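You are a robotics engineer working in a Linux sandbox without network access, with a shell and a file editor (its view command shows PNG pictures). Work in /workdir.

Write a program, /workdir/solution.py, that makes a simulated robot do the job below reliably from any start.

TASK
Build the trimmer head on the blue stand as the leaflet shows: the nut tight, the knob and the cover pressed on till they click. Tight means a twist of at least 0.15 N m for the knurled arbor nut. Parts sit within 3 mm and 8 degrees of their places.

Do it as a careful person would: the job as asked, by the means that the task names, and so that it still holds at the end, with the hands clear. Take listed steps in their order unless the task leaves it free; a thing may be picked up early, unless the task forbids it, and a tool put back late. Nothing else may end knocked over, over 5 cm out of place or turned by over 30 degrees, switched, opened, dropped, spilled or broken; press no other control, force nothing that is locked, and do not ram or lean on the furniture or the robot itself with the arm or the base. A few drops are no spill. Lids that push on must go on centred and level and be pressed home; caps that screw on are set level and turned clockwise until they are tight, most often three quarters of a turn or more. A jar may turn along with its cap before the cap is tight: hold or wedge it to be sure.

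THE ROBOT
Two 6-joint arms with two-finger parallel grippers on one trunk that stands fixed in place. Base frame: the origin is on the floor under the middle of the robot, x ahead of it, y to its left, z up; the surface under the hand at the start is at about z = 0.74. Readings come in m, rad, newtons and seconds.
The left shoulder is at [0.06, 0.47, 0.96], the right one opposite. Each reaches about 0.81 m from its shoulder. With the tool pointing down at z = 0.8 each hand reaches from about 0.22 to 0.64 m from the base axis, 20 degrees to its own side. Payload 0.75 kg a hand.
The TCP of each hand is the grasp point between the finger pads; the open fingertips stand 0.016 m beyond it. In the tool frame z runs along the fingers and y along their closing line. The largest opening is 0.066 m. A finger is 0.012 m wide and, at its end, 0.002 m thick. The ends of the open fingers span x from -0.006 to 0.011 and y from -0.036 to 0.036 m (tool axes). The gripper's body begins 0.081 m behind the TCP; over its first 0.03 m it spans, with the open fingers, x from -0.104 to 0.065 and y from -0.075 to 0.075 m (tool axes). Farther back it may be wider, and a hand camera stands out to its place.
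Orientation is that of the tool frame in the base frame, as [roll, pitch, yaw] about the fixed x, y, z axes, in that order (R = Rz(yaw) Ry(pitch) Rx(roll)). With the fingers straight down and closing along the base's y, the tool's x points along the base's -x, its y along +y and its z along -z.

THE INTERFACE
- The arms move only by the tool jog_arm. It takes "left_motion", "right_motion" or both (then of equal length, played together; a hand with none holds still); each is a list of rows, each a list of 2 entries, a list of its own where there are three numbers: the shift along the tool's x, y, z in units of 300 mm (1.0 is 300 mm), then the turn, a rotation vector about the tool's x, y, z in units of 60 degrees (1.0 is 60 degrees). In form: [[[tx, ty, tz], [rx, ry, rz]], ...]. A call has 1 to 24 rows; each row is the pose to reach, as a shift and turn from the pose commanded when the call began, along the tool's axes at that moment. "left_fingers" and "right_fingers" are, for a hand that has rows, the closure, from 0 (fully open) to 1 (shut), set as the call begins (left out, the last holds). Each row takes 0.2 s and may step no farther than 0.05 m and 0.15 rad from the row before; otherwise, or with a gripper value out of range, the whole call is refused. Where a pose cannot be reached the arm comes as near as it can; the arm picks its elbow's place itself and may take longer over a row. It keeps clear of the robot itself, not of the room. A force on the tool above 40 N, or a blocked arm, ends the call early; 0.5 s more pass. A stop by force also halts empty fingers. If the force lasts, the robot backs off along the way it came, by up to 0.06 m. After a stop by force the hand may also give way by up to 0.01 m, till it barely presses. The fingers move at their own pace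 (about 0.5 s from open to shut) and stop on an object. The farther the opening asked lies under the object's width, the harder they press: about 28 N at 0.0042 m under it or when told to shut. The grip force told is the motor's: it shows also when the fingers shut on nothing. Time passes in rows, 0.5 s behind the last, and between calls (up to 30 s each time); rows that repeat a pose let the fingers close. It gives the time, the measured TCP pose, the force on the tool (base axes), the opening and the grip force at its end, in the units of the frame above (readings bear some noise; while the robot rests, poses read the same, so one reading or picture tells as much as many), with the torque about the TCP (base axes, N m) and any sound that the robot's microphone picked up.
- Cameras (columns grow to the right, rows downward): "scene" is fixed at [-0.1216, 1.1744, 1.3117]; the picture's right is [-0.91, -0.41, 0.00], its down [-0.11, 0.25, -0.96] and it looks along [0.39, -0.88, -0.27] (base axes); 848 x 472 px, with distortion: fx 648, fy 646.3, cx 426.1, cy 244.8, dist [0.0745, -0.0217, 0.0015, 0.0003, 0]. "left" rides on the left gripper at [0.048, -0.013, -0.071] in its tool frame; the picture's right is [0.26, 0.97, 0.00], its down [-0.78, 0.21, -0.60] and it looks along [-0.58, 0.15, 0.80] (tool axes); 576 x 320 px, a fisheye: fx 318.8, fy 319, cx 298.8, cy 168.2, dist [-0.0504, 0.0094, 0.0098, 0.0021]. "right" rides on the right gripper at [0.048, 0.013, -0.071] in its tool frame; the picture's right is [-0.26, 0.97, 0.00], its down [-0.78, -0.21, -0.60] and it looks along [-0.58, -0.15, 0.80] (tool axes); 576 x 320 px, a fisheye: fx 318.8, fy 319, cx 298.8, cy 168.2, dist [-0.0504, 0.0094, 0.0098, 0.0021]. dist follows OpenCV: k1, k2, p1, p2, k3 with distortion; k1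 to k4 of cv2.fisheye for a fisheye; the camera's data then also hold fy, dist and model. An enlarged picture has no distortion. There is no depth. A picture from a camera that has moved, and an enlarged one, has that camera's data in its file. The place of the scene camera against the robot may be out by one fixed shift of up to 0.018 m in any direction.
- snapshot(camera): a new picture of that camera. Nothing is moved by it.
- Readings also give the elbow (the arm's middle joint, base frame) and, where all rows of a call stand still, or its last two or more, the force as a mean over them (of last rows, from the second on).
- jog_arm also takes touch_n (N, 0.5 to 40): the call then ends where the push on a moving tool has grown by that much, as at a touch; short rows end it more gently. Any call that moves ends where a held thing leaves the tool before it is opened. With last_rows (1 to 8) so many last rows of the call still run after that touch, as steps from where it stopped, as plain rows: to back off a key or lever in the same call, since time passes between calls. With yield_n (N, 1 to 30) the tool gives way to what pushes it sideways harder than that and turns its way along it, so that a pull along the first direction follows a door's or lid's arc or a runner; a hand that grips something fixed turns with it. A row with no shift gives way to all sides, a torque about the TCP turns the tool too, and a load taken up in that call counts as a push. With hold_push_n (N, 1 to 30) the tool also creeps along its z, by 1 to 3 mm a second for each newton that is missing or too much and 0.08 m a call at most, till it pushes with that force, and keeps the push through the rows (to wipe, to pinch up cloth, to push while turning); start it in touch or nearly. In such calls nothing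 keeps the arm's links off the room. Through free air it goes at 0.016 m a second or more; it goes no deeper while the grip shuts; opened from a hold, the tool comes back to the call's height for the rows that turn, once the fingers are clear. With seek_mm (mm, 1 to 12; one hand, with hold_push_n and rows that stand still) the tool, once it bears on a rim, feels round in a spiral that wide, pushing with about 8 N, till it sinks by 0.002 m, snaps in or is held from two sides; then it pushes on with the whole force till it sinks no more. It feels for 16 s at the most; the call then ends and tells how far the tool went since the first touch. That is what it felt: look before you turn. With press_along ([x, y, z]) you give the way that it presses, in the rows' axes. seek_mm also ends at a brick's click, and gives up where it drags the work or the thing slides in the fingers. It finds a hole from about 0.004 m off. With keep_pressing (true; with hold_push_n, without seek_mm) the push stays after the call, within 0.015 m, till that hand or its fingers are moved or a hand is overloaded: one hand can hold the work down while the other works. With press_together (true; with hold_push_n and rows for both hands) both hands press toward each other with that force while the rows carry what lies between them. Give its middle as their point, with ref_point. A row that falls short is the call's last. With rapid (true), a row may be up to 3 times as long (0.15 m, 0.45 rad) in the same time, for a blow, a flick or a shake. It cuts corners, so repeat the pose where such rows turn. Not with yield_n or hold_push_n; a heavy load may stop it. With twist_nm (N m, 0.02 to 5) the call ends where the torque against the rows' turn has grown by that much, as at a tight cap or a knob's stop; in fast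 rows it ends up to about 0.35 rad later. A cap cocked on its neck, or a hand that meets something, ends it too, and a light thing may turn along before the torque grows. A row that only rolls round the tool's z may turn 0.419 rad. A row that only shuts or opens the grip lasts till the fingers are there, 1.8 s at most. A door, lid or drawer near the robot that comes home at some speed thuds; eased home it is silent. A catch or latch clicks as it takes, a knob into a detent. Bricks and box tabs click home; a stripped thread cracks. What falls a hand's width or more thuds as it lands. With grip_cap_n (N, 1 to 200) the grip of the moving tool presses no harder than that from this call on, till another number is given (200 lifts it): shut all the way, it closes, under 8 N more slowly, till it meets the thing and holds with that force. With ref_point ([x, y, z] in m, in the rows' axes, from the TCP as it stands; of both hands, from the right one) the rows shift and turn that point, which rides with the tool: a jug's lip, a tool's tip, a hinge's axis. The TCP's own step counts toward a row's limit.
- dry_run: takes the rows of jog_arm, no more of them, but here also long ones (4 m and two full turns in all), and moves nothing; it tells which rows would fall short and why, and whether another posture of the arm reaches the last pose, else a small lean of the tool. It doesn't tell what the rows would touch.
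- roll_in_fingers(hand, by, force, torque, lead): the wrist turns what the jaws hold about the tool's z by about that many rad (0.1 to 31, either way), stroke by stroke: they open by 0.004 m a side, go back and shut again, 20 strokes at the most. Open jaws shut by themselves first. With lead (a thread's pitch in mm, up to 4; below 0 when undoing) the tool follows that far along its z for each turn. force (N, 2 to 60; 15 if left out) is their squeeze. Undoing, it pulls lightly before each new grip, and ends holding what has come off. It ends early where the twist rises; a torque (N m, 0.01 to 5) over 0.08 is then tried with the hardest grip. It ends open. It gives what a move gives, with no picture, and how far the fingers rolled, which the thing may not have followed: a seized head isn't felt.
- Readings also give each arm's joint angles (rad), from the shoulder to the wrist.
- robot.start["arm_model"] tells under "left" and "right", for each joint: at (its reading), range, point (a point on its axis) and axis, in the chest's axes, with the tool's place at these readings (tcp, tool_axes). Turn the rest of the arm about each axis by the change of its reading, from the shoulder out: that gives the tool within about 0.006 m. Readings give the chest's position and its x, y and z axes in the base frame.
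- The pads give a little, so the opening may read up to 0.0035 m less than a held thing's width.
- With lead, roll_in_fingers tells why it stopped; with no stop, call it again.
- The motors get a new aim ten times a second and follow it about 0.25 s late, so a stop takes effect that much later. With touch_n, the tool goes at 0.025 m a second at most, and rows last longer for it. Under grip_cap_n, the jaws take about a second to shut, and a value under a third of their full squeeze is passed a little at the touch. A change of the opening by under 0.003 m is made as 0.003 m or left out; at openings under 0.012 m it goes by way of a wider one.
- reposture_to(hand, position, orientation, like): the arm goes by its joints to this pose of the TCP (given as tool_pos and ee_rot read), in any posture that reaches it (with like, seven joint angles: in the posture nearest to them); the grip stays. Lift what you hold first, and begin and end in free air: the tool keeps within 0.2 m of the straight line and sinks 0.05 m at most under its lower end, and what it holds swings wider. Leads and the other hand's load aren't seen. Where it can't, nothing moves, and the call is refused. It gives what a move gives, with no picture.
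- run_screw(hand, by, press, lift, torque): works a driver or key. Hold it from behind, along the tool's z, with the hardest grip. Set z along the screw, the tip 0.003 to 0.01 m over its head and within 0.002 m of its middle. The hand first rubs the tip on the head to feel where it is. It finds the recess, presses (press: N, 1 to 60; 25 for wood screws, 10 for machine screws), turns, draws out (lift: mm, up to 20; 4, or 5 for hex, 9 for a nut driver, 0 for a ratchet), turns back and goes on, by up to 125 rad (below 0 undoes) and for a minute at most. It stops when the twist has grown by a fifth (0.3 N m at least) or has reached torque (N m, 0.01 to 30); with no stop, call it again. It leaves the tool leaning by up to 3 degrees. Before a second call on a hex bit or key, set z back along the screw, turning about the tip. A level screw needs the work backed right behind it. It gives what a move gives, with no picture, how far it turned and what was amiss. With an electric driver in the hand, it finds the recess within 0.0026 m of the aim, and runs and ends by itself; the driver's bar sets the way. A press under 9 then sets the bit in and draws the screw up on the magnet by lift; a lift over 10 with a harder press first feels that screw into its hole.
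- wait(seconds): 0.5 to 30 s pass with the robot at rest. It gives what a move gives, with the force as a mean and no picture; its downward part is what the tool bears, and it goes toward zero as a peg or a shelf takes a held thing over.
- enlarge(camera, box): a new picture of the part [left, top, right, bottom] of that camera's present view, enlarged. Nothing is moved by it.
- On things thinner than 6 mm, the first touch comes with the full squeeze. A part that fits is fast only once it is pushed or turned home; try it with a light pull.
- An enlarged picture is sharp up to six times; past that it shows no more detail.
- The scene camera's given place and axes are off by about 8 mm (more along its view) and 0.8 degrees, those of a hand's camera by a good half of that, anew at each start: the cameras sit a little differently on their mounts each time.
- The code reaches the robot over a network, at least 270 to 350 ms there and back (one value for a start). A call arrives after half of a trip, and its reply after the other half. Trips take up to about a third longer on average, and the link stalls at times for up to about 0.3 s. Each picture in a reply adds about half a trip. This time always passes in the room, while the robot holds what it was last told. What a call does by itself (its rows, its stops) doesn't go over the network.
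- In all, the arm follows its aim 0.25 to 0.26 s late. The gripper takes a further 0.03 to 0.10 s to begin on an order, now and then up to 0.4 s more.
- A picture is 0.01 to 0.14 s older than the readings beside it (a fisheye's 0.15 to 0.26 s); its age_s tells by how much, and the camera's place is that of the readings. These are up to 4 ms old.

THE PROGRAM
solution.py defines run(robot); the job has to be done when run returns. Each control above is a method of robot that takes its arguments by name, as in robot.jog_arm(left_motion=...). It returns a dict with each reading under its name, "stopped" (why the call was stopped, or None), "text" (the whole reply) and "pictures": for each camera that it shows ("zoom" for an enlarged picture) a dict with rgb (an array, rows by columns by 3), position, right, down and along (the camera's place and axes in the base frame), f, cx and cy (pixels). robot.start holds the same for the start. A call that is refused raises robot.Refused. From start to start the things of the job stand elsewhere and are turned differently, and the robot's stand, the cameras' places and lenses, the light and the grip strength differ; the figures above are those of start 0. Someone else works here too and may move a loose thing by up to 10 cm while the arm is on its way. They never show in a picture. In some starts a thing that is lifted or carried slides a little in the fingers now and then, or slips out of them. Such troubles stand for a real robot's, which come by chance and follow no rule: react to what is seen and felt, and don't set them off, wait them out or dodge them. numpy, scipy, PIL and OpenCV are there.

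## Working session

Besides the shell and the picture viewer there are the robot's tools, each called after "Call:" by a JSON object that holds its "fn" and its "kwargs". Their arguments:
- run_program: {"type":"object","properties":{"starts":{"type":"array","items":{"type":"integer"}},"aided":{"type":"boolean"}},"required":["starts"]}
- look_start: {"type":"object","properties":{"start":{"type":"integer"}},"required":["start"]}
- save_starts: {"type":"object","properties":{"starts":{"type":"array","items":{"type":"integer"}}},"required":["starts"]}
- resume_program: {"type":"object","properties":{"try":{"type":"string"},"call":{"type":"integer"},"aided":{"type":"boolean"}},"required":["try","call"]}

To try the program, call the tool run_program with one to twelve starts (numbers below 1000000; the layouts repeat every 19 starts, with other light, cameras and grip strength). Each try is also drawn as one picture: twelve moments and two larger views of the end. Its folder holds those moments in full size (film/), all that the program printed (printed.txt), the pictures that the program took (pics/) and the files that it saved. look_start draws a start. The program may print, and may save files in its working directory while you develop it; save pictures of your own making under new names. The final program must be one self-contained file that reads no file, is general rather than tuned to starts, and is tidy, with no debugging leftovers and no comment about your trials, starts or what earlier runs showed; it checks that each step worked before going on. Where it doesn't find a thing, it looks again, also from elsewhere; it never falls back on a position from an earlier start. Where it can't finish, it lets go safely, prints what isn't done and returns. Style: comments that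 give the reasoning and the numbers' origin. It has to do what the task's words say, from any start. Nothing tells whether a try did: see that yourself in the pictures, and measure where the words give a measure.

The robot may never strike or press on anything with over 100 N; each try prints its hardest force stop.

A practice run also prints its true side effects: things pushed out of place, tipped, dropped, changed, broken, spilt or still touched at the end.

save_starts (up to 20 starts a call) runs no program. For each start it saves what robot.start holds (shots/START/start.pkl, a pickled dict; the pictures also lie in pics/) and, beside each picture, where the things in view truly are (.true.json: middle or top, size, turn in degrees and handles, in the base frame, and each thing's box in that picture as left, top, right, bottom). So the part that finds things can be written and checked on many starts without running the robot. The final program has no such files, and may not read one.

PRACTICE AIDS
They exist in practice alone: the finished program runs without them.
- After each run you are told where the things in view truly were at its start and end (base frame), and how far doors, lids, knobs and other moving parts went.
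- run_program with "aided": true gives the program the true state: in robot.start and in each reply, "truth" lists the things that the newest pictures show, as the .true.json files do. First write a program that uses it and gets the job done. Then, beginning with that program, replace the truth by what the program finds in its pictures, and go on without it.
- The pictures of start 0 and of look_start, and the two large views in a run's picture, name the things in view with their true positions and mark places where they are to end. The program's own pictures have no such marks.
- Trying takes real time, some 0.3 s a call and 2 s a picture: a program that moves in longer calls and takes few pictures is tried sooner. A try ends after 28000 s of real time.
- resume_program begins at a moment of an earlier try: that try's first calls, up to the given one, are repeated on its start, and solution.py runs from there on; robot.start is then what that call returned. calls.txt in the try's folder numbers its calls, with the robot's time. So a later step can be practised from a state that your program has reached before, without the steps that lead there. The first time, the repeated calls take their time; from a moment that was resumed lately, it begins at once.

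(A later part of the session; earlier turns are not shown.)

Call:
{"fn": "run_program", "kwargs": {"starts": [38,39,40,42,43,44,45,47,49,50,52,55], "aided": true}}

```text
start 38: the program ran to its end; ended at 111 s after 56 calls; force stops 0; side effects: none; picture: runs/028_start38/film.png
truly, at the start (base frame, m): arbor stand middle [0.446, 0.033, 0.766], turned -2.0 degrees; head housing middle [0.525, 0.275, 0.77], turned -133.0 degrees; line eyelet middle [0.324, 0.24, 0.745], turned 158.0 degrees; line eyelet middle [0.327, 0.016, 0.75], turned -173.0 degrees; clamp washer middle [0.43, 0.35, 0.758], turned -114.0 degrees; bump spring middle [0.346, -0.144, 0.763], turned 82.0 degrees; wound line spool middle [0.445, -0.172, 0.774], turned 46.0 degrees; knurled arbor nut middle [0.449, 0.172, 0.757], turned -102.0 degrees; bump knob middle [0.287, -0.103, 0.757], turned -65.0 degrees; head cover middle [0.413, -0.292, 0.761], turned -100.0 degrees; spool board middle [0.376, -0.194, 0.744], turned -97.0 degrees; housing board middle [0.458, 0.272, 0.748], turned -114.0 degrees; trimmer head leaflet middle [0.694, -0.038, 0.873], turned -93.0 degrees
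truly, at the end (base frame, m): arbor stand middle [0.446, 0.033, 0.766], turned -2.0 degrees; head housing middle [0.525, 0.275, 0.77], turned -133.0 degrees; line eyelet middle [0.324, 0.24, 0.745], turned 158.0 degrees; line eyelet middle [0.327, 0.016, 0.75], turned -173.0 degrees; clamp washer middle [0.43, 0.35, 0.758], turned -114.0 degrees; bump spring middle [0.346, -0.144, 0.763], turned 82.0 degrees; wound line spool middle [0.445, -0.172, 0.774], turned 46.0 degrees; knurled arbor nut middle [0.449, 0.172, 0.757], turned -102.0 degrees; bump knob middle [0.287, -0.103, 0.757], turned -65.0 degrees; head cover middle [0.413, -0.292, 0.761], turned -100.0 degrees; green work t-shirt middle [0.611, -0.506, 0.8], its own corners (two of the hem, then the upper outer ends) [[0.656, -0.427, 0.747], [0.633, -0.465, 0.746], [0.577, -0.426, 0.763], [0.594, -0.423, 0.746]], the middle of its top edge [0.601, -0.524, 0.841], 10% lying open; housing board middle [0.458, 0.272, 0.748], turned -114.0 degrees; small laundry basket middle [0.606, -0.513, 0.785], turned -97.0 degrees; spool board middle [0.376, -0.194, 0.744], turned -97.0 degrees

start 39: the program ran to its end; ended at 111 s after 56 calls; force stops 0; side effects: none; picture: runs/028_start39/film.png
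truly, at the start (base frame, m): arbor stand middle [0.508, -0.002, 0.766], turned 177.0 degrees; head housing middle [0.499, 0.142, 0.77], turned 179.0 degrees; line eyelet middle [0.331, 0.199, 0.749], turned -101.0 degrees; line eyelet middle [0.421, 0.128, 0.75], turned -49.0 degrees; clamp washer middle [0.388, 0.309, 0.758], turned -92.0 degrees; bump spring middle [0.342, -0.307, 0.763], turned -42.0 degrees; wound line spool middle [0.528, -0.148, 0.772], turned -130.0 degrees; knurled arbor nut middle [0.376, 0.072, 0.748], turned -169.0 degrees; bump knob middle [0.353, -0.104, 0.76], turned 176.0 degrees; head cover middle [0.447, -0.287, 0.761], turned -177.0 degrees; housing board middle [0.443, 0.247, 0.748], turned -92.0 degrees; spool board middle [0.426, -0.213, 0.744], turned -92.0 degrees
truly, at the end (base frame, m): arbor stand middle [0.508, -0.002, 0.766], turned 177.0 degrees; head housing middle [0.499, 0.142, 0.77], turned 179.0 degrees; line eyelet middle [0.331, 0.199, 0.749], turned -101.0 degrees; line eyelet middle [0.421, 0.128, 0.75], turned -49.0 degrees; clamp washer middle [0.388, 0.309, 0.758], turned -92.0 degrees; bump spring middle [0.342, -0.307, 0.763], turned -42.0 degrees; wound line spool middle [0.528, -0.148, 0.772], turned -130.0 degrees; knurled arbor nut middle [0.376, 0.072, 0.748], turned -169.0 degrees; bump knob middle [0.353, -0.104, 0.76], turned 176.0 degrees; head cover middle [0.447, -0.287, 0.761], turned -177.0 degrees; housing board middle [0.443, 0.247, 0.748], turned -92.0 degrees; spool board middle [0.426, -0.213, 0.744], turned -92.0 degrees

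start 40: the program ran to its end; ended at 103 s after 54 calls; force stops 0; side effects: none; picture: runs/028_start40/film.png
truly, at the start (base frame, m): arbor stand middle [0.417, -0.171, 0.766], turned -162.0 degrees; head housing middle [0.562, 0.063, 0.77], turned 157.0 degrees; line eyelet middle [0.398, 0.085, 0.75], turned -60.0 degrees; line eyelet middle [0.416, -0.014, 0.759], turned -121.0 degrees; clamp washer middle [0.473, 0.131, 0.758], turned -120.0 degrees; bump spring middle [0.266, -0.328, 0.763], turned 82.0 degrees; wound line spool middle [0.366, -0.342, 0.774], turned -85.0 degrees; knurled arbor nut middle [0.394, 0.035, 0.757], turned 112.0 degrees; bump knob middle [0.304, -0.258, 0.76], turned -134.0 degrees; head cover middle [0.26, -0.467, 0.759], turned 79.0 degrees; spool board middle [0.259, -0.347, 0.744], turned -120.0 degrees; trimmer head leaflet middle [0.612, -0.287, 0.873], turned -118.0 degrees; housing board middle [0.492, 0.05, 0.748], turned -120.0 degrees; green work t-shirt middle [0.361, -0.735, 0.8], its own corners (two of the hem, then the upper outer ends) [[0.433, -0.679, 0.747], [0.398, -0.705, 0.746], [0.36, -0.648, 0.763], [0.378, -0.651, 0.746]], the middle of its top edge [0.345, -0.747, 0.841], 10% lying open
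truly, at the end (base frame, m): arbor stand middle [0.417, -0.171, 0.766], turned -162.0 degrees; head housing middle [0.562, 0.063, 0.77], turned 157.0 degrees; line eyelet middle [0.398, 0.085, 0.75], turned -60.0 degrees; line eyelet middle [0.416, -0.014, 0.759], turned -121.0 degrees; clamp washer middle [0.473, 0.131, 0.758], turned -120.0 degrees; bump spring middle [0.266, -0.328, 0.763], turned 82.0 degrees; wound line spool middle [0.366, -0.342, 0.774], turned -85.0 degrees; knurled arbor nut middle [0.394, 0.035, 0.757], turned 112.0 degrees; bump knob middle [0.304, -0.258, 0.76], turned -134.0 degrees; head cover middle [0.26, -0.467, 0.759], turned 79.0 degrees; spool board middle [0.259, -0.347, 0.744], turned -120.0 degrees; green work t-shirt middle [0.361, -0.735, 0.8], its own corners (two of the hem, then the upper outer ends) [[0.433, -0.679, 0.747], [0.398, -0.705, 0.746], [0.36, -0.648, 0.763], [0.378, -0.651, 0.746]], the middle of its top edge [0.345, -0.747, 0.841], 10% lying open; small laundry basket middle [0.354, -0.738, 0.785], turned -120.0 degrees; trimmer head leaflet middle [0.612, -0.287, 0.873], turned -118.0 degrees

start 42: the program ran to its end; ended at 114 s after 59 calls; force stops 0; side effects: none; picture: runs/028_start42/film.png
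truly, at the start (base frame, m): arbor stand middle [0.554, 0.057, 0.766], turned 129.0 degrees; head housing middle [0.604, 0.345, 0.768], turned -75.0 degrees; line eyelet middle [0.445, 0.379, 0.759], turned 24.0 degrees; line eyelet middle [0.435, 0.019, 0.75], turned -100.0 degrees; clamp washer middle [0.443, 0.336, 0.758], turned -86.0 degrees; bump spring middle [0.43, -0.257, 0.763], turned 104.0 degrees; wound line spool middle [0.601, -0.111, 0.773], turned -63.0 degrees; knurled arbor nut middle [0.459, 0.188, 0.757], turned 123.0 degrees; bump knob middle [0.414, -0.056, 0.757], turned -96.0 degrees; head cover middle [0.561, -0.283, 0.759], turned 97.0 degrees; housing board middle [0.505, 0.28, 0.748], turned -86.0 degrees; spool board middle [0.501, -0.176, 0.744], turned -91.0 degrees
truly, at the end (base frame, m): arbor stand middle [0.554, 0.057, 0.766], turned 129.0 degrees; head housing middle [0.604, 0.345, 0.768], turned -75.0 degrees; line eyelet middle [0.445, 0.379, 0.759], turned 24.0 degrees; line eyelet middle [0.435, 0.019, 0.75], turned -100.0 degrees; clamp washer middle [0.443, 0.336, 0.758], turned -86.0 degrees; bump spring middle [0.43, -0.257, 0.763], turned 104.0 degrees; wound line spool middle [0.601, -0.111, 0.773], turned -63.0 degrees; knurled arbor nut middle [0.459, 0.188, 0.757], turned 123.0 degrees; bump knob middle [0.414, -0.056, 0.757], turned -96.0 degrees; head cover middle [0.561, -0.283, 0.759], turned 97.0 degrees; housing board middle [0.505, 0.28, 0.748], turned -86.0 degrees

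start 43: the program ran to its end; ended at 104 s after 54 calls; force stops 0; side effects: none; picture: runs/028_start43/film.png
truly, at the start (base frame, m): arbor stand middle [0.56, 0.057, 0.766], turned 104.0 degrees; head housing middle [0.52, 0.361, 0.769], turned 168.0 degrees; line eyelet middle [0.56, 0.213, 0.745], turned 110.0 degrees; line eyelet middle [0.427, 0.099, 0.75], turned 134.0 degrees; clamp washer middle [0.368, 0.332, 0.758], turned -77.0 degrees; bump spring middle [0.498, -0.08, 0.763], turned 98.0 degrees; wound line spool middle [0.585, -0.101, 0.774], turned -80.0 degrees; knurled arbor nut middle [0.416, 0.157, 0.748], turned 140.0 degrees; bump knob middle [0.472, -0.162, 0.76], turned 103.0 degrees; head cover middle [0.625, -0.218, 0.761], turned 176.0 degrees; spool board middle [0.56, -0.166, 0.744], turned -80.0 degrees; housing board middle [0.438, 0.287, 0.748], turned -77.0 degrees
truly, at the end (base frame, m): arbor stand middle [0.56, 0.057, 0.766], turned 104.0 degrees; head housing middle [0.52, 0.361, 0.769], turned 168.0 degrees; line eyelet middle [0.56, 0.213, 0.745], turned 110.0 degrees; line eyelet middle [0.427, 0.099, 0.75], turned 134.0 degrees; clamp washer middle [0.368, 0.332, 0.758], turned -77.0 degrees; bump spring middle [0.498, -0.08, 0.763], turned 98.0 degrees; wound line spool middle [0.585, -0.101, 0.774], turned -80.0 degrees; knurled arbor nut middle [0.416, 0.157, 0.748], turned 140.0 degrees; bump knob middle [0.472, -0.162, 0.76], turned 103.0 degrees; head cover middle [0.625, -0.218, 0.761], turned 176.0 degrees; housing board middle [0.438, 0.287, 0.748], turned -77.0 degrees

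start 44: the program ran to its end; ended at 102 s after 52 calls; force stops 0; side effects: none; picture: runs/028_start44/film.png
truly, at the start (base frame, m): arbor stand middle [0.426, -0.083, 0.766], turned 16.0 degrees; head housing middle [0.473, 0.227, 0.77], turned -86.0 degrees; line eyelet middle [0.347, 0.166, 0.759], turned -64.0 degrees; line eyelet middle [0.331, 0.103, 0.759], turned 64.0 degrees; clamp washer middle [0.359, 0.22, 0.758], turned -96.0 degrees; bump spring middle [0.279, -0.165, 0.763], turned 78.0 degrees; wound line spool middle [0.348, -0.225, 0.774], turned -21.0 degrees; knurled arbor nut middle [0.422, 0.05, 0.757], turned -73.0 degrees; bump knob middle [0.222, -0.337, 0.76], turned -110.0 degrees; head cover middle [0.407, -0.381, 0.758], turned 36.0 degrees; housing board middle [0.41, 0.154, 0.748], turned -96.0 degrees; spool board middle [0.322, -0.283, 0.744], turned -100.0 degrees; trimmer head leaflet middle [0.685, -0.016, 0.873], turned -91.0 degrees
truly, at the end (base frame, m): arbor stand middle [0.426, -0.083, 0.766], turned 16.0 degrees; head housing middle [0.473, 0.227, 0.77], turned -86.0 degrees; line eyelet middle [0.347, 0.166, 0.759], turned -64.0 degrees; line eyelet middle [0.331, 0.103, 0.759], turned 64.0 degrees; clamp washer middle [0.359, 0.22, 0.758], turned -96.0 degrees; bump spring middle [0.279, -0.165, 0.763], turned 78.0 degrees; wound line spool middle [0.348, -0.225, 0.774], turned -21.0 degrees; knurled arbor nut middle [0.422, 0.05, 0.757], turned -73.0 degrees; bump knob middle [0.222, -0.337, 0.76], turned -110.0 degrees; head cover middle [0.407, -0.381, 0.758], turned 36.0 degrees; spool board middle [0.322, -0.283, 0.744], turned -100.0 degrees; green work t-shirt middle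 [0.554, -0.62, 0.8], its own corners (two of the hem, then the upper outer ends) [[0.604, -0.544, 0.747], [0.579, -0.58, 0.746], [0.525, -0.538, 0.763], [0.542, -0.536, 0.746]], the middle of its top edge [0.543, -0.637, 0.841], 10% lying open; small laundry basket middle [0.549, -0.626, 0.785], turned -101.0 degrees

start 45: the program ran to its end; ended at 104 s after 54 calls; force stops 0; side effects: none; picture: runs/028_start45/film.png
truly, at the start (base frame, m): arbor stand middle [0.491, -0.013, 0.766], turned -174.0 degrees; head housing middle [0.507, 0.311, 0.769], turned 1.0 degrees; line eyelet middle [0.363, 0.217, 0.759], turned 134.0 degrees; line eyelet middle [0.448, 0.146, 0.759], turned 95.0 degrees; clamp washer middle [0.352, 0.276, 0.758], turned -78.0 degrees; bump spring middle [0.401, -0.126, 0.753], turned -145.0 degrees; wound line spool middle [0.541, -0.161, 0.774], turned -72.0 degrees; knurled arbor nut middle [0.394, 0.001, 0.748], turned 85.0 degrees; bump knob middle [0.458, -0.24, 0.76], turned -166.0 degrees; head cover middle [0.537, -0.339, 0.761], turned 7.0 degrees; housing board middle [0.422, 0.23, 0.748], turned -78.0 degrees; spool board middle [0.527, -0.229, 0.744], turned -72.0 degrees; trimmer head leaflet middle [0.719, 0.097, 0.873], turned -84.0 degrees
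truly, at the end (base frame, m): arbor stand middle [0.491, -0.013, 0.766], turned -174.0 degrees; head housing middle [0.507, 0.311, 0.769], turned 1.0 degrees; line eyelet middle [0.363, 0.217, 0.759], turned 134.0 degrees; line eyelet middle [0.448, 0.146, 0.759], turned 95.0 degrees; clamp washer middle [0.352, 0.276, 0.758], turned -78.0 degrees; bump spring middle [0.401, -0.126, 0.753], turned -145.0 degrees; wound line spool middle [0.541, -0.161, 0.774], turned -72.0 degrees; knurled arbor nut middle [0.394, 0.001, 0.748], turned 85.0 degrees; bump knob middle [0.458, -0.24, 0.76], turned -166.0 degrees; head cover middle [0.537, -0.339, 0.761], turned 7.0 degrees; housing board middle [0.422, 0.23, 0.748], turned -78.0 degrees; spool board middle [0.527, -0.229, 0.744], turned -72.0 degrees

start 47: the program ran to its end; ended at 106 s after 55 calls; force stops 0; side effects: none; picture: runs/028_start47/film.png
truly, at the start (base frame, m): arbor stand middle [0.348, -0.153, 0.766], turned -34.0 degrees; head housing middle [0.537, 0.127, 0.77], turned -103.0 degrees; line eyelet middle [0.534, -0.049, 0.745], turned 70.0 degrees; line eyelet middle [0.357, -0.027, 0.75], turned 76.0 degrees; clamp washer middle [0.407, 0.143, 0.758], turned -104.0 degrees; bump spring middle [0.264, -0.401, 0.763], turned 37.0 degrees; wound line spool middle [0.388, -0.314, 0.774], turned -87.0 degrees; knurled arbor nut middle [0.432, 0.052, 0.757], turned 75.0 degrees; bump knob middle [0.25, -0.459, 0.76], turned -126.0 degrees; head cover middle [0.374, -0.438, 0.761], turned -104.0 degrees; housing board middle [0.448, 0.071, 0.748], turned -104.0 degrees; spool board middle [0.353, -0.379, 0.744], turned -104.0 degrees; trimmer head leaflet middle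 [0.648, -0.248, 0.873], turned -99.0 degrees; green work t-shirt middle [0.541, -0.72, 0.8], its own corners (two of the hem, then the upper outer ends) [[0.595, -0.646, 0.747], [0.568, -0.681, 0.746], [0.516, -0.636, 0.763], [0.534, -0.634, 0.746]], the middle of its top edge [0.529, -0.736, 0.841], 10% lying open
truly, at the end (base frame, m): arbor stand middle [0.348, -0.153, 0.766], turned -34.0 degrees; head housing middle [0.537, 0.127, 0.77], turned -103.0 degrees; line eyelet middle [0.534, -0.049, 0.745], turned 70.0 degrees; line eyelet middle [0.357, -0.027, 0.75], turned 76.0 degrees; clamp washer middle [0.407, 0.143, 0.758], turned -104.0 degrees; bump spring middle [0.264, -0.401, 0.763], turned 37.0 degrees; wound line spool middle [0.388, -0.314, 0.774], turned -87.0 degrees; knurled arbor nut middle [0.432, 0.052, 0.757], turned 75.0 degrees; bump knob middle [0.25, -0.459, 0.76], turned -126.0 degrees; head cover middle [0.374, -0.438, 0.761], turned -104.0 degrees; spool board middle [0.353, -0.379, 0.744], turned -104.0 degrees; green work t-shirt middle [0.541, -0.72, 0.8], its own corners (two of the hem, then the upper outer ends) [[0.595, -0.646, 0.747], [0.568, -0.681, 0.746], [0.516, -0.636, 0.763], [0.534, -0.634, 0.746]], the middle of its top edge [0.529, -0.736, 0.841], 10% lying open; small laundry basket middle [0.535, -0.725, 0.785], turned -104.0 degrees

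start 49: the program ran to its end; ended at 107 s after 53 calls; force stops 0; side effects: none; picture: runs/028_start49/film.png
truly, at the start (base frame, m): arbor stand middle [0.349, -0.038, 0.766], turned 19.0 degrees; head housing middle [0.422, 0.274, 0.77], turned 1.0 degrees; line eyelet middle [0.483, 0.053, 0.745], turned -174.0 degrees; line eyelet middle [0.328, 0.128, 0.759], turned 114.0 degrees; clamp washer middle [0.308, 0.233, 0.758], turned -85.0 degrees; bump spring middle [0.321, -0.259, 0.763], turned -119.0 degrees; wound line spool middle [0.406, -0.185, 0.774], turned 140.0 degrees; knurled arbor nut middle [0.399, 0.149, 0.757], turned -152.0 degrees; bump knob middle [0.325, -0.377, 0.76], turned -179.0 degrees; head cover middle [0.447, -0.328, 0.761], turned -87.0 degrees; housing board middle [0.371, 0.178, 0.748], turned -85.0 degrees; spool board middle [0.409, -0.278, 0.744], turned -87.0 degrees; trimmer head leaflet middle [0.655, -0.031, 0.873], turned -88.0 degrees
truly, at the end (base frame, m): arbor stand middle [0.349, -0.038, 0.766], turned 19.0 degrees; head housing middle [0.422, 0.274, 0.77], turned 1.0 degrees; line eyelet middle [0.483, 0.053, 0.745], turned -174.0 degrees; line eyelet middle [0.328, 0.128, 0.759], turned 114.0 degrees; clamp washer middle [0.308, 0.233, 0.758], turned -85.0 degrees; bump spring middle [0.321, -0.259, 0.763], turned -119.0 degrees; wound line spool middle [0.406, -0.185, 0.774], turned 140.0 degrees; knurled arbor nut middle [0.399, 0.149, 0.757], turned -152.0 degrees; bump knob middle [0.325, -0.377, 0.76], turned -179.0 degrees; head cover middle [0.447, -0.328, 0.761], turned -87.0 degrees; spool board middle [0.409, -0.278, 0.744], turned -87.0 degrees; grey work shorts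 middle [0.622, 0.492, 0.78], its own corners (two of the hem, then the upper outer ends) [[0.588, 0.434, 0.747], [0.692, 0.405, 0.746], [0.675, 0.593, 0.747], [0.556, 0.513, 0.746]], the middle of its top edge [0.53, 0.573, 0.746], 20% lying open; small laundry basket middle [0.624, 0.492, 0.785], turned -85.0 degrees; housing board middle [0.371, 0.178, 0.748], turned -85.0 degrees

start 50: the program ran to its end; ended at 113 s after 55 calls; force stops 0; side effects: none; picture: runs/028_start50/film.png
truly, at the start (base frame, m): arbor stand middle [0.477, -0.2, 0.766], turned -31.0 degrees; head housing middle [0.541, 0.044, 0.77], turned 108.0 degrees; line eyelet middle [0.563, -0.094, 0.749], turned -110.0 degrees; line eyelet middle [0.379, -0.044, 0.759], turned 114.0 degrees; clamp washer middle [0.439, 0.113, 0.758], turned -104.0 degrees; bump spring middle [0.261, -0.465, 0.763], turned -97.0 degrees; wound line spool middle [0.419, -0.321, 0.774], turned -16.0 degrees; knurled arbor nut middle [0.452, -0.081, 0.748], turned -68.0 degrees; bump knob middle [0.3, -0.42, 0.76], turned -104.0 degrees; head cover middle [0.406, -0.53, 0.758], turned 158.0 degrees; housing board middle [0.48, 0.04, 0.748], turned -104.0 degrees; spool board middle [0.365, -0.405, 0.744], turned -104.0 degrees; trimmer head leaflet middle [0.731, -0.181, 0.873], turned -92.0 degrees
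truly, at the end (base frame, m): arbor stand middle [0.477, -0.2, 0.766], turned -31.0 degrees; head housing middle [0.541, 0.044, 0.77], turned 108.0 degrees; line eyelet middle [0.563, -0.094, 0.749], turned -110.0 degrees; line eyelet middle [0.379, -0.044, 0.759], turned 114.0 degrees; clamp washer middle [0.439, 0.113, 0.758], turned -104.0 degrees; bump spring middle [0.261, -0.465, 0.763], turned -97.0 degrees; wound line spool middle [0.419, -0.321, 0.774], turned -16.0 degrees; knurled arbor nut middle [0.452, -0.081, 0.748], turned -68.0 degrees; bump knob middle [0.3, -0.42, 0.76], turned -104.0 degrees; head cover middle [0.406, -0.53, 0.758], turned 158.0 degrees; spool board middle [0.365, -0.405, 0.744], turned -104.0 degrees

start 52: the program ran to its end; ended at 100 s after 53 calls; force stops 0; side effects: none; picture: runs/028_start52/film.png
truly, at the start (base frame, m): arbor stand middle [0.536, 0.023, 0.766], turned 45.0 degrees; head housing middle [0.735, 0.169, 0.769], turned -177.0 degrees; line eyelet middle [0.606, 0.265, 0.759], turned -142.0 degrees; line eyelet middle [0.595, 0.183, 0.759], turned 119.0 degrees; clamp washer middle [0.63, 0.295, 0.758], turned -122.0 degrees; bump spring middle [0.427, -0.088, 0.763], turned -154.0 degrees; wound line spool middle [0.509, -0.121, 0.774], turned -35.0 degrees; knurled arbor nut middle [0.551, 0.192, 0.757], turned -21.0 degrees; bump knob middle [0.297, -0.215, 0.76], turned 168.0 degrees; head cover middle [0.416, -0.264, 0.761], turned 139.0 degrees; spool board middle [0.425, -0.175, 0.744], turned -121.0 degrees; housing board middle [0.648, 0.213, 0.748], turned -122.0 degrees
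truly, at the end (base frame, m): arbor stand middle [0.536, 0.023, 0.766], turned 45.0 degrees; head housing middle [0.735, 0.169, 0.769], turned -177.0 degrees; line eyelet middle [0.606, 0.265, 0.759], turned -142.0 degrees; line eyelet middle [0.595, 0.183, 0.759], turned 119.0 degrees; clamp washer middle [0.63, 0.295, 0.758], turned -122.0 degrees; bump spring middle [0.427, -0.088, 0.763], turned -154.0 degrees; wound line spool middle [0.509, -0.121, 0.774], turned -35.0 degrees; knurled arbor nut middle [0.551, 0.192, 0.757], turned -21.0 degrees; bump knob middle [0.297, -0.215, 0.76], turned 168.0 degrees; head cover middle [0.416, -0.264, 0.761], turned 139.0 degrees; green work t-shirt middle [0.523, -0.564, 0.8], its own corners (two of the hem, then the upper outer ends) [[0.595, -0.51, 0.747], [0.56, -0.535, 0.746], [0.523, -0.477, 0.763], [0.54, -0.481, 0.746]], the middle of its top edge [0.506, -0.576, 0.841], 10% lying open; small laundry basket middle [0.516, -0.568, 0.785], turned -121.0 degrees; spool board middle [0.425, -0.175, 0.744], turned -121.0 degrees

start 55: the program ran to its end; ended at 112 s after 57 calls; force stops 0; side effects: none; picture: runs/028_start55/film.png
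truly, at the start (base frame, m): arbor stand middle [0.453, -0.088, 0.766], turned 131.0 degrees; head housing middle [0.493, 0.127, 0.769], turned -14.0 degrees; line eyelet middle [0.323, 0.169, 0.759], turned 76.0 degrees; line eyelet middle [0.314, -0.009, 0.75], turned -101.0 degrees; clamp washer middle [0.342, 0.209, 0.758], turned -94.0 degrees; bump spring middle [0.252, -0.364, 0.754], turned 74.0 degrees; wound line spool middle [0.433, -0.264, 0.774], turned -176.0 degrees; knurled arbor nut middle [0.399, 0.077, 0.757], turned 79.0 degrees; bump knob middle [0.318, -0.193, 0.758], turned -15.0 degrees; head cover middle [0.274, -0.295, 0.76], turned 177.0 degrees; spool board middle [0.368, -0.313, 0.744], turned -94.0 degrees; housing board middle [0.396, 0.146, 0.748], turned -94.0 degrees; trimmer head leaflet middle [0.675, -0.082, 0.873], turned -95.0 degrees
truly, at the end (base frame, m): arbor stand middle [0.453, -0.088, 0.766], turned 131.0 degrees; head housing middle [0.493, 0.127, 0.769], turned -14.0 degrees; line eyelet middle [0.323, 0.169, 0.759], turned 76.0 degrees; line eyelet middle [0.314, -0.009, 0.75], turned -101.0 degrees; clamp washer middle [0.342, 0.209, 0.758], turned -94.0 degrees; bump spring middle [0.252, -0.364, 0.754], turned 74.0 degrees; wound line spool middle [0.433, -0.264, 0.774], turned -176.0 degrees; knurled arbor nut middle [0.399, 0.077, 0.757], turned 79.0 degrees; bump knob middle [0.318, -0.193, 0.758], turned -15.0 degrees; head cover middle [0.274, -0.295, 0.76], turned 177.0 degrees; spool board middle [0.368, -0.313, 0.744], turned -94.0 degrees; green work t-shirt middle [0.634, -0.613, 0.8], its own corners (two of the hem, then the upper outer ends) [[0.673, -0.531, 0.747], [0.653, -0.571, 0.746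], [0.594, -0.536, 0.763], [0.611, -0.531, 0.746]], the middle of its top edge [0.625, -0.632, 0.841], 10% lying open; housing board middle [0.396, 0.146, 0.748], turned -94.0 degrees
```

```bash
cd /workdir; ls -d runs/028*; du -sh runs; df -h /workdir | tail -1
```

```text
runs/028_start38
runs/028_start39
runs/028_start40
runs/028_start42
runs/028_start43
runs/028_start44
runs/028_start45
runs/028_start47
runs/028_start49
runs/028_start50
runs/028_start52
runs/028_start55
657M	runs
/dev/vda        252G  2.1G   80G   3% /
```

```bash
cd /workdir && ls -la . src dev && wc -l src/*.py dev/*.py
```

```text
.:
total 320
drwxr-xr-x  9 agent agent   4096 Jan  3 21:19 .
drwxr-xr-x 22 root  root    4096 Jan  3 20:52 ..
-rwxr-xr-x  1 agent agent    186 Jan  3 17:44 build.sh
-rw-r--r--  1 agent agent   2604 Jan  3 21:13 cal007.pkl
drwxr-xr-x  2 agent agent   4096 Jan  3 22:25 dev
-rw-r--r--  1 agent agent   6949 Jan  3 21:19 dv.py
-rw-r--r--  1 agent agent   1559 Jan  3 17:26 fing.pkl
-rw-r--r--  1 agent agent   1356 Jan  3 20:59 maps.py
-rw-r--r--  1 agent agent   1110 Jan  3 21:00 maps2.py
-rw-r--r--  1 agent agent    831 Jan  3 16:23 mont.py
drwxr-xr-x  2 agent agent   4096 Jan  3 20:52 pics
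-rw-r--r--  1 agent agent    979 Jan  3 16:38 plot.py
drwxr-xr-x 46 agent agent   4096 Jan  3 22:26 runs
-rw-r--r--  1 agent agent   4167 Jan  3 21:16 shapes_dev.py
drwxr-xr-x 21 agent agent   4096 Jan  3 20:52 shots
-rw-r--r--  1 agent agent  41141 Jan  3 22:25 solution.py
drwxr-xr-x  2 agent agent   4096 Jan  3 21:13 src
-rw-r--r--  1 agent agent 120175 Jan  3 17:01 standobs.pkl
drwxr-xr-x  3 agent agent   4096 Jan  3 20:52 start0
-rw-r--r--  1 agent agent    209 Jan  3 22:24 t1.py
-rw-r--r--  1 agent agent    311 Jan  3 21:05 t10.py
-rw-r--r--  1 agent agent    307 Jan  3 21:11 t11.py
-rw-r--r--  1 agent agent   1154 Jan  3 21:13 t12.py
-rw-r--r--  1 agent agent    496 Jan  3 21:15 t13.py
-rw-r--r--  1 agent agent    235 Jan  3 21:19 t14.py
-rw-r--r--  1 agent agent    737 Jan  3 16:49 t2.py
-rw-r--r--  1 agent agent    255 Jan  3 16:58 t3.py
-rw-r--r--  1 agent agent    929 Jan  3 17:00 t4.py
-rw-r--r--  1 agent agent   2098 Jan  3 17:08 t5.py
-rw-r--r--  1 agent agent   1533 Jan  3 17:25 t6.py
-rw-r--r--  1 agent agent   2815 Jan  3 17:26 t7.py
-rw-r--r--  1 agent agent   1389 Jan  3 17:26 t8.py
-rw-r--r--  1 agent agent   1182 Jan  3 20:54 t9.py
-rw-r--r--  1 agent agent    939 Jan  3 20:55 t9b.py
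-rw-r--r--  1 agent agent    490 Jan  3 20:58 t9c.py
-rw-r--r--  1 agent agent    264 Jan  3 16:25 truth.py
drwxr-xr-x  2 agent agent   4096 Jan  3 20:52 v

dev:
total 72
drwxr-xr-x 2 agent agent 4096 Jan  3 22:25 .
drwxr-xr-x 9 agent agent 4096 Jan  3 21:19 ..
-rw-r--r-- 1 agent agent 2432 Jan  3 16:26 base0.py
-rw-r--r-- 1 agent agent 3264 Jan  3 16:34 base1.py
-rw-r--r-- 1 agent agent 2693 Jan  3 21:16 c2.py
-rw-r--r-- 1 agent agent 2718 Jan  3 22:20 c3.py
-rw-r--r-- 1 agent agent 3082 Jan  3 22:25 c4.py
-rw-r--r-- 1 agent agent 2823 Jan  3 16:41 collect.py
-rw-r--r-- 1 agent agent 1239 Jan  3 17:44 e1.py
-rw-r--r-- 1 agent agent 1754 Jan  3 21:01 e2.py
-rw-r--r-- 1 agent agent 1281 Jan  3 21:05 e3.py
-rw-r--r-- 1 agent agent 1673 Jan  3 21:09 e4.py
-rw-r--r-- 1 agent agent 3968 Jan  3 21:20 h.py
-rw-r--r-- 1 agent agent  970 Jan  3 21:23 m1.py
-rw-r--r-- 1 agent agent 1846 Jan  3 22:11 m2.py
-rw-r--r-- 1 agent agent 1433 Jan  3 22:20 m3.py
-rw-r--r-- 1 agent agent 5894 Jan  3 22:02 p.py

src:
total 56
drwxr-xr-x 2 agent agent  4096 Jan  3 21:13 .
drwxr-xr-x 9 agent agent  4096 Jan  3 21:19 ..
-rw-r--r-- 1 agent agent  2402 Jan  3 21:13 00_head.py
-rw-r--r-- 1 agent agent  3937 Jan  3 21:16 10_shape.py
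-rw-r--r-- 1 agent agent  6224 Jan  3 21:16 15_parts.py
-rw-r--r-- 1 agent agent  9269 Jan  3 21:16 20_fit.py
-rw-r--r-- 1 agent agent 13929 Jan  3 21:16 30_arm.py
-rw-r--r-- 1 agent agent  2298 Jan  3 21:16 40_calibrate.py
  100 src/00_head.py
   92 src/10_shape.py
  156 src/15_parts.py
  191 src/20_fit.py
  283 src/30_arm.py
   48 src/40_calibrate.py
   42 dev/base0.py
   65 dev/base1.py
   43 dev/c2.py
   44 dev/c3.py
   48 dev/c4.py
   44 dev/collect.py
   18 dev/e1.py
   31 dev/e2.py
   22 dev/e3.py
   32 dev/e4.py
   71 dev/h.py
   19 dev/m1.py
   29 dev/m2.py
   26 dev/m3.py
  100 dev/p.py
 1504 total
```

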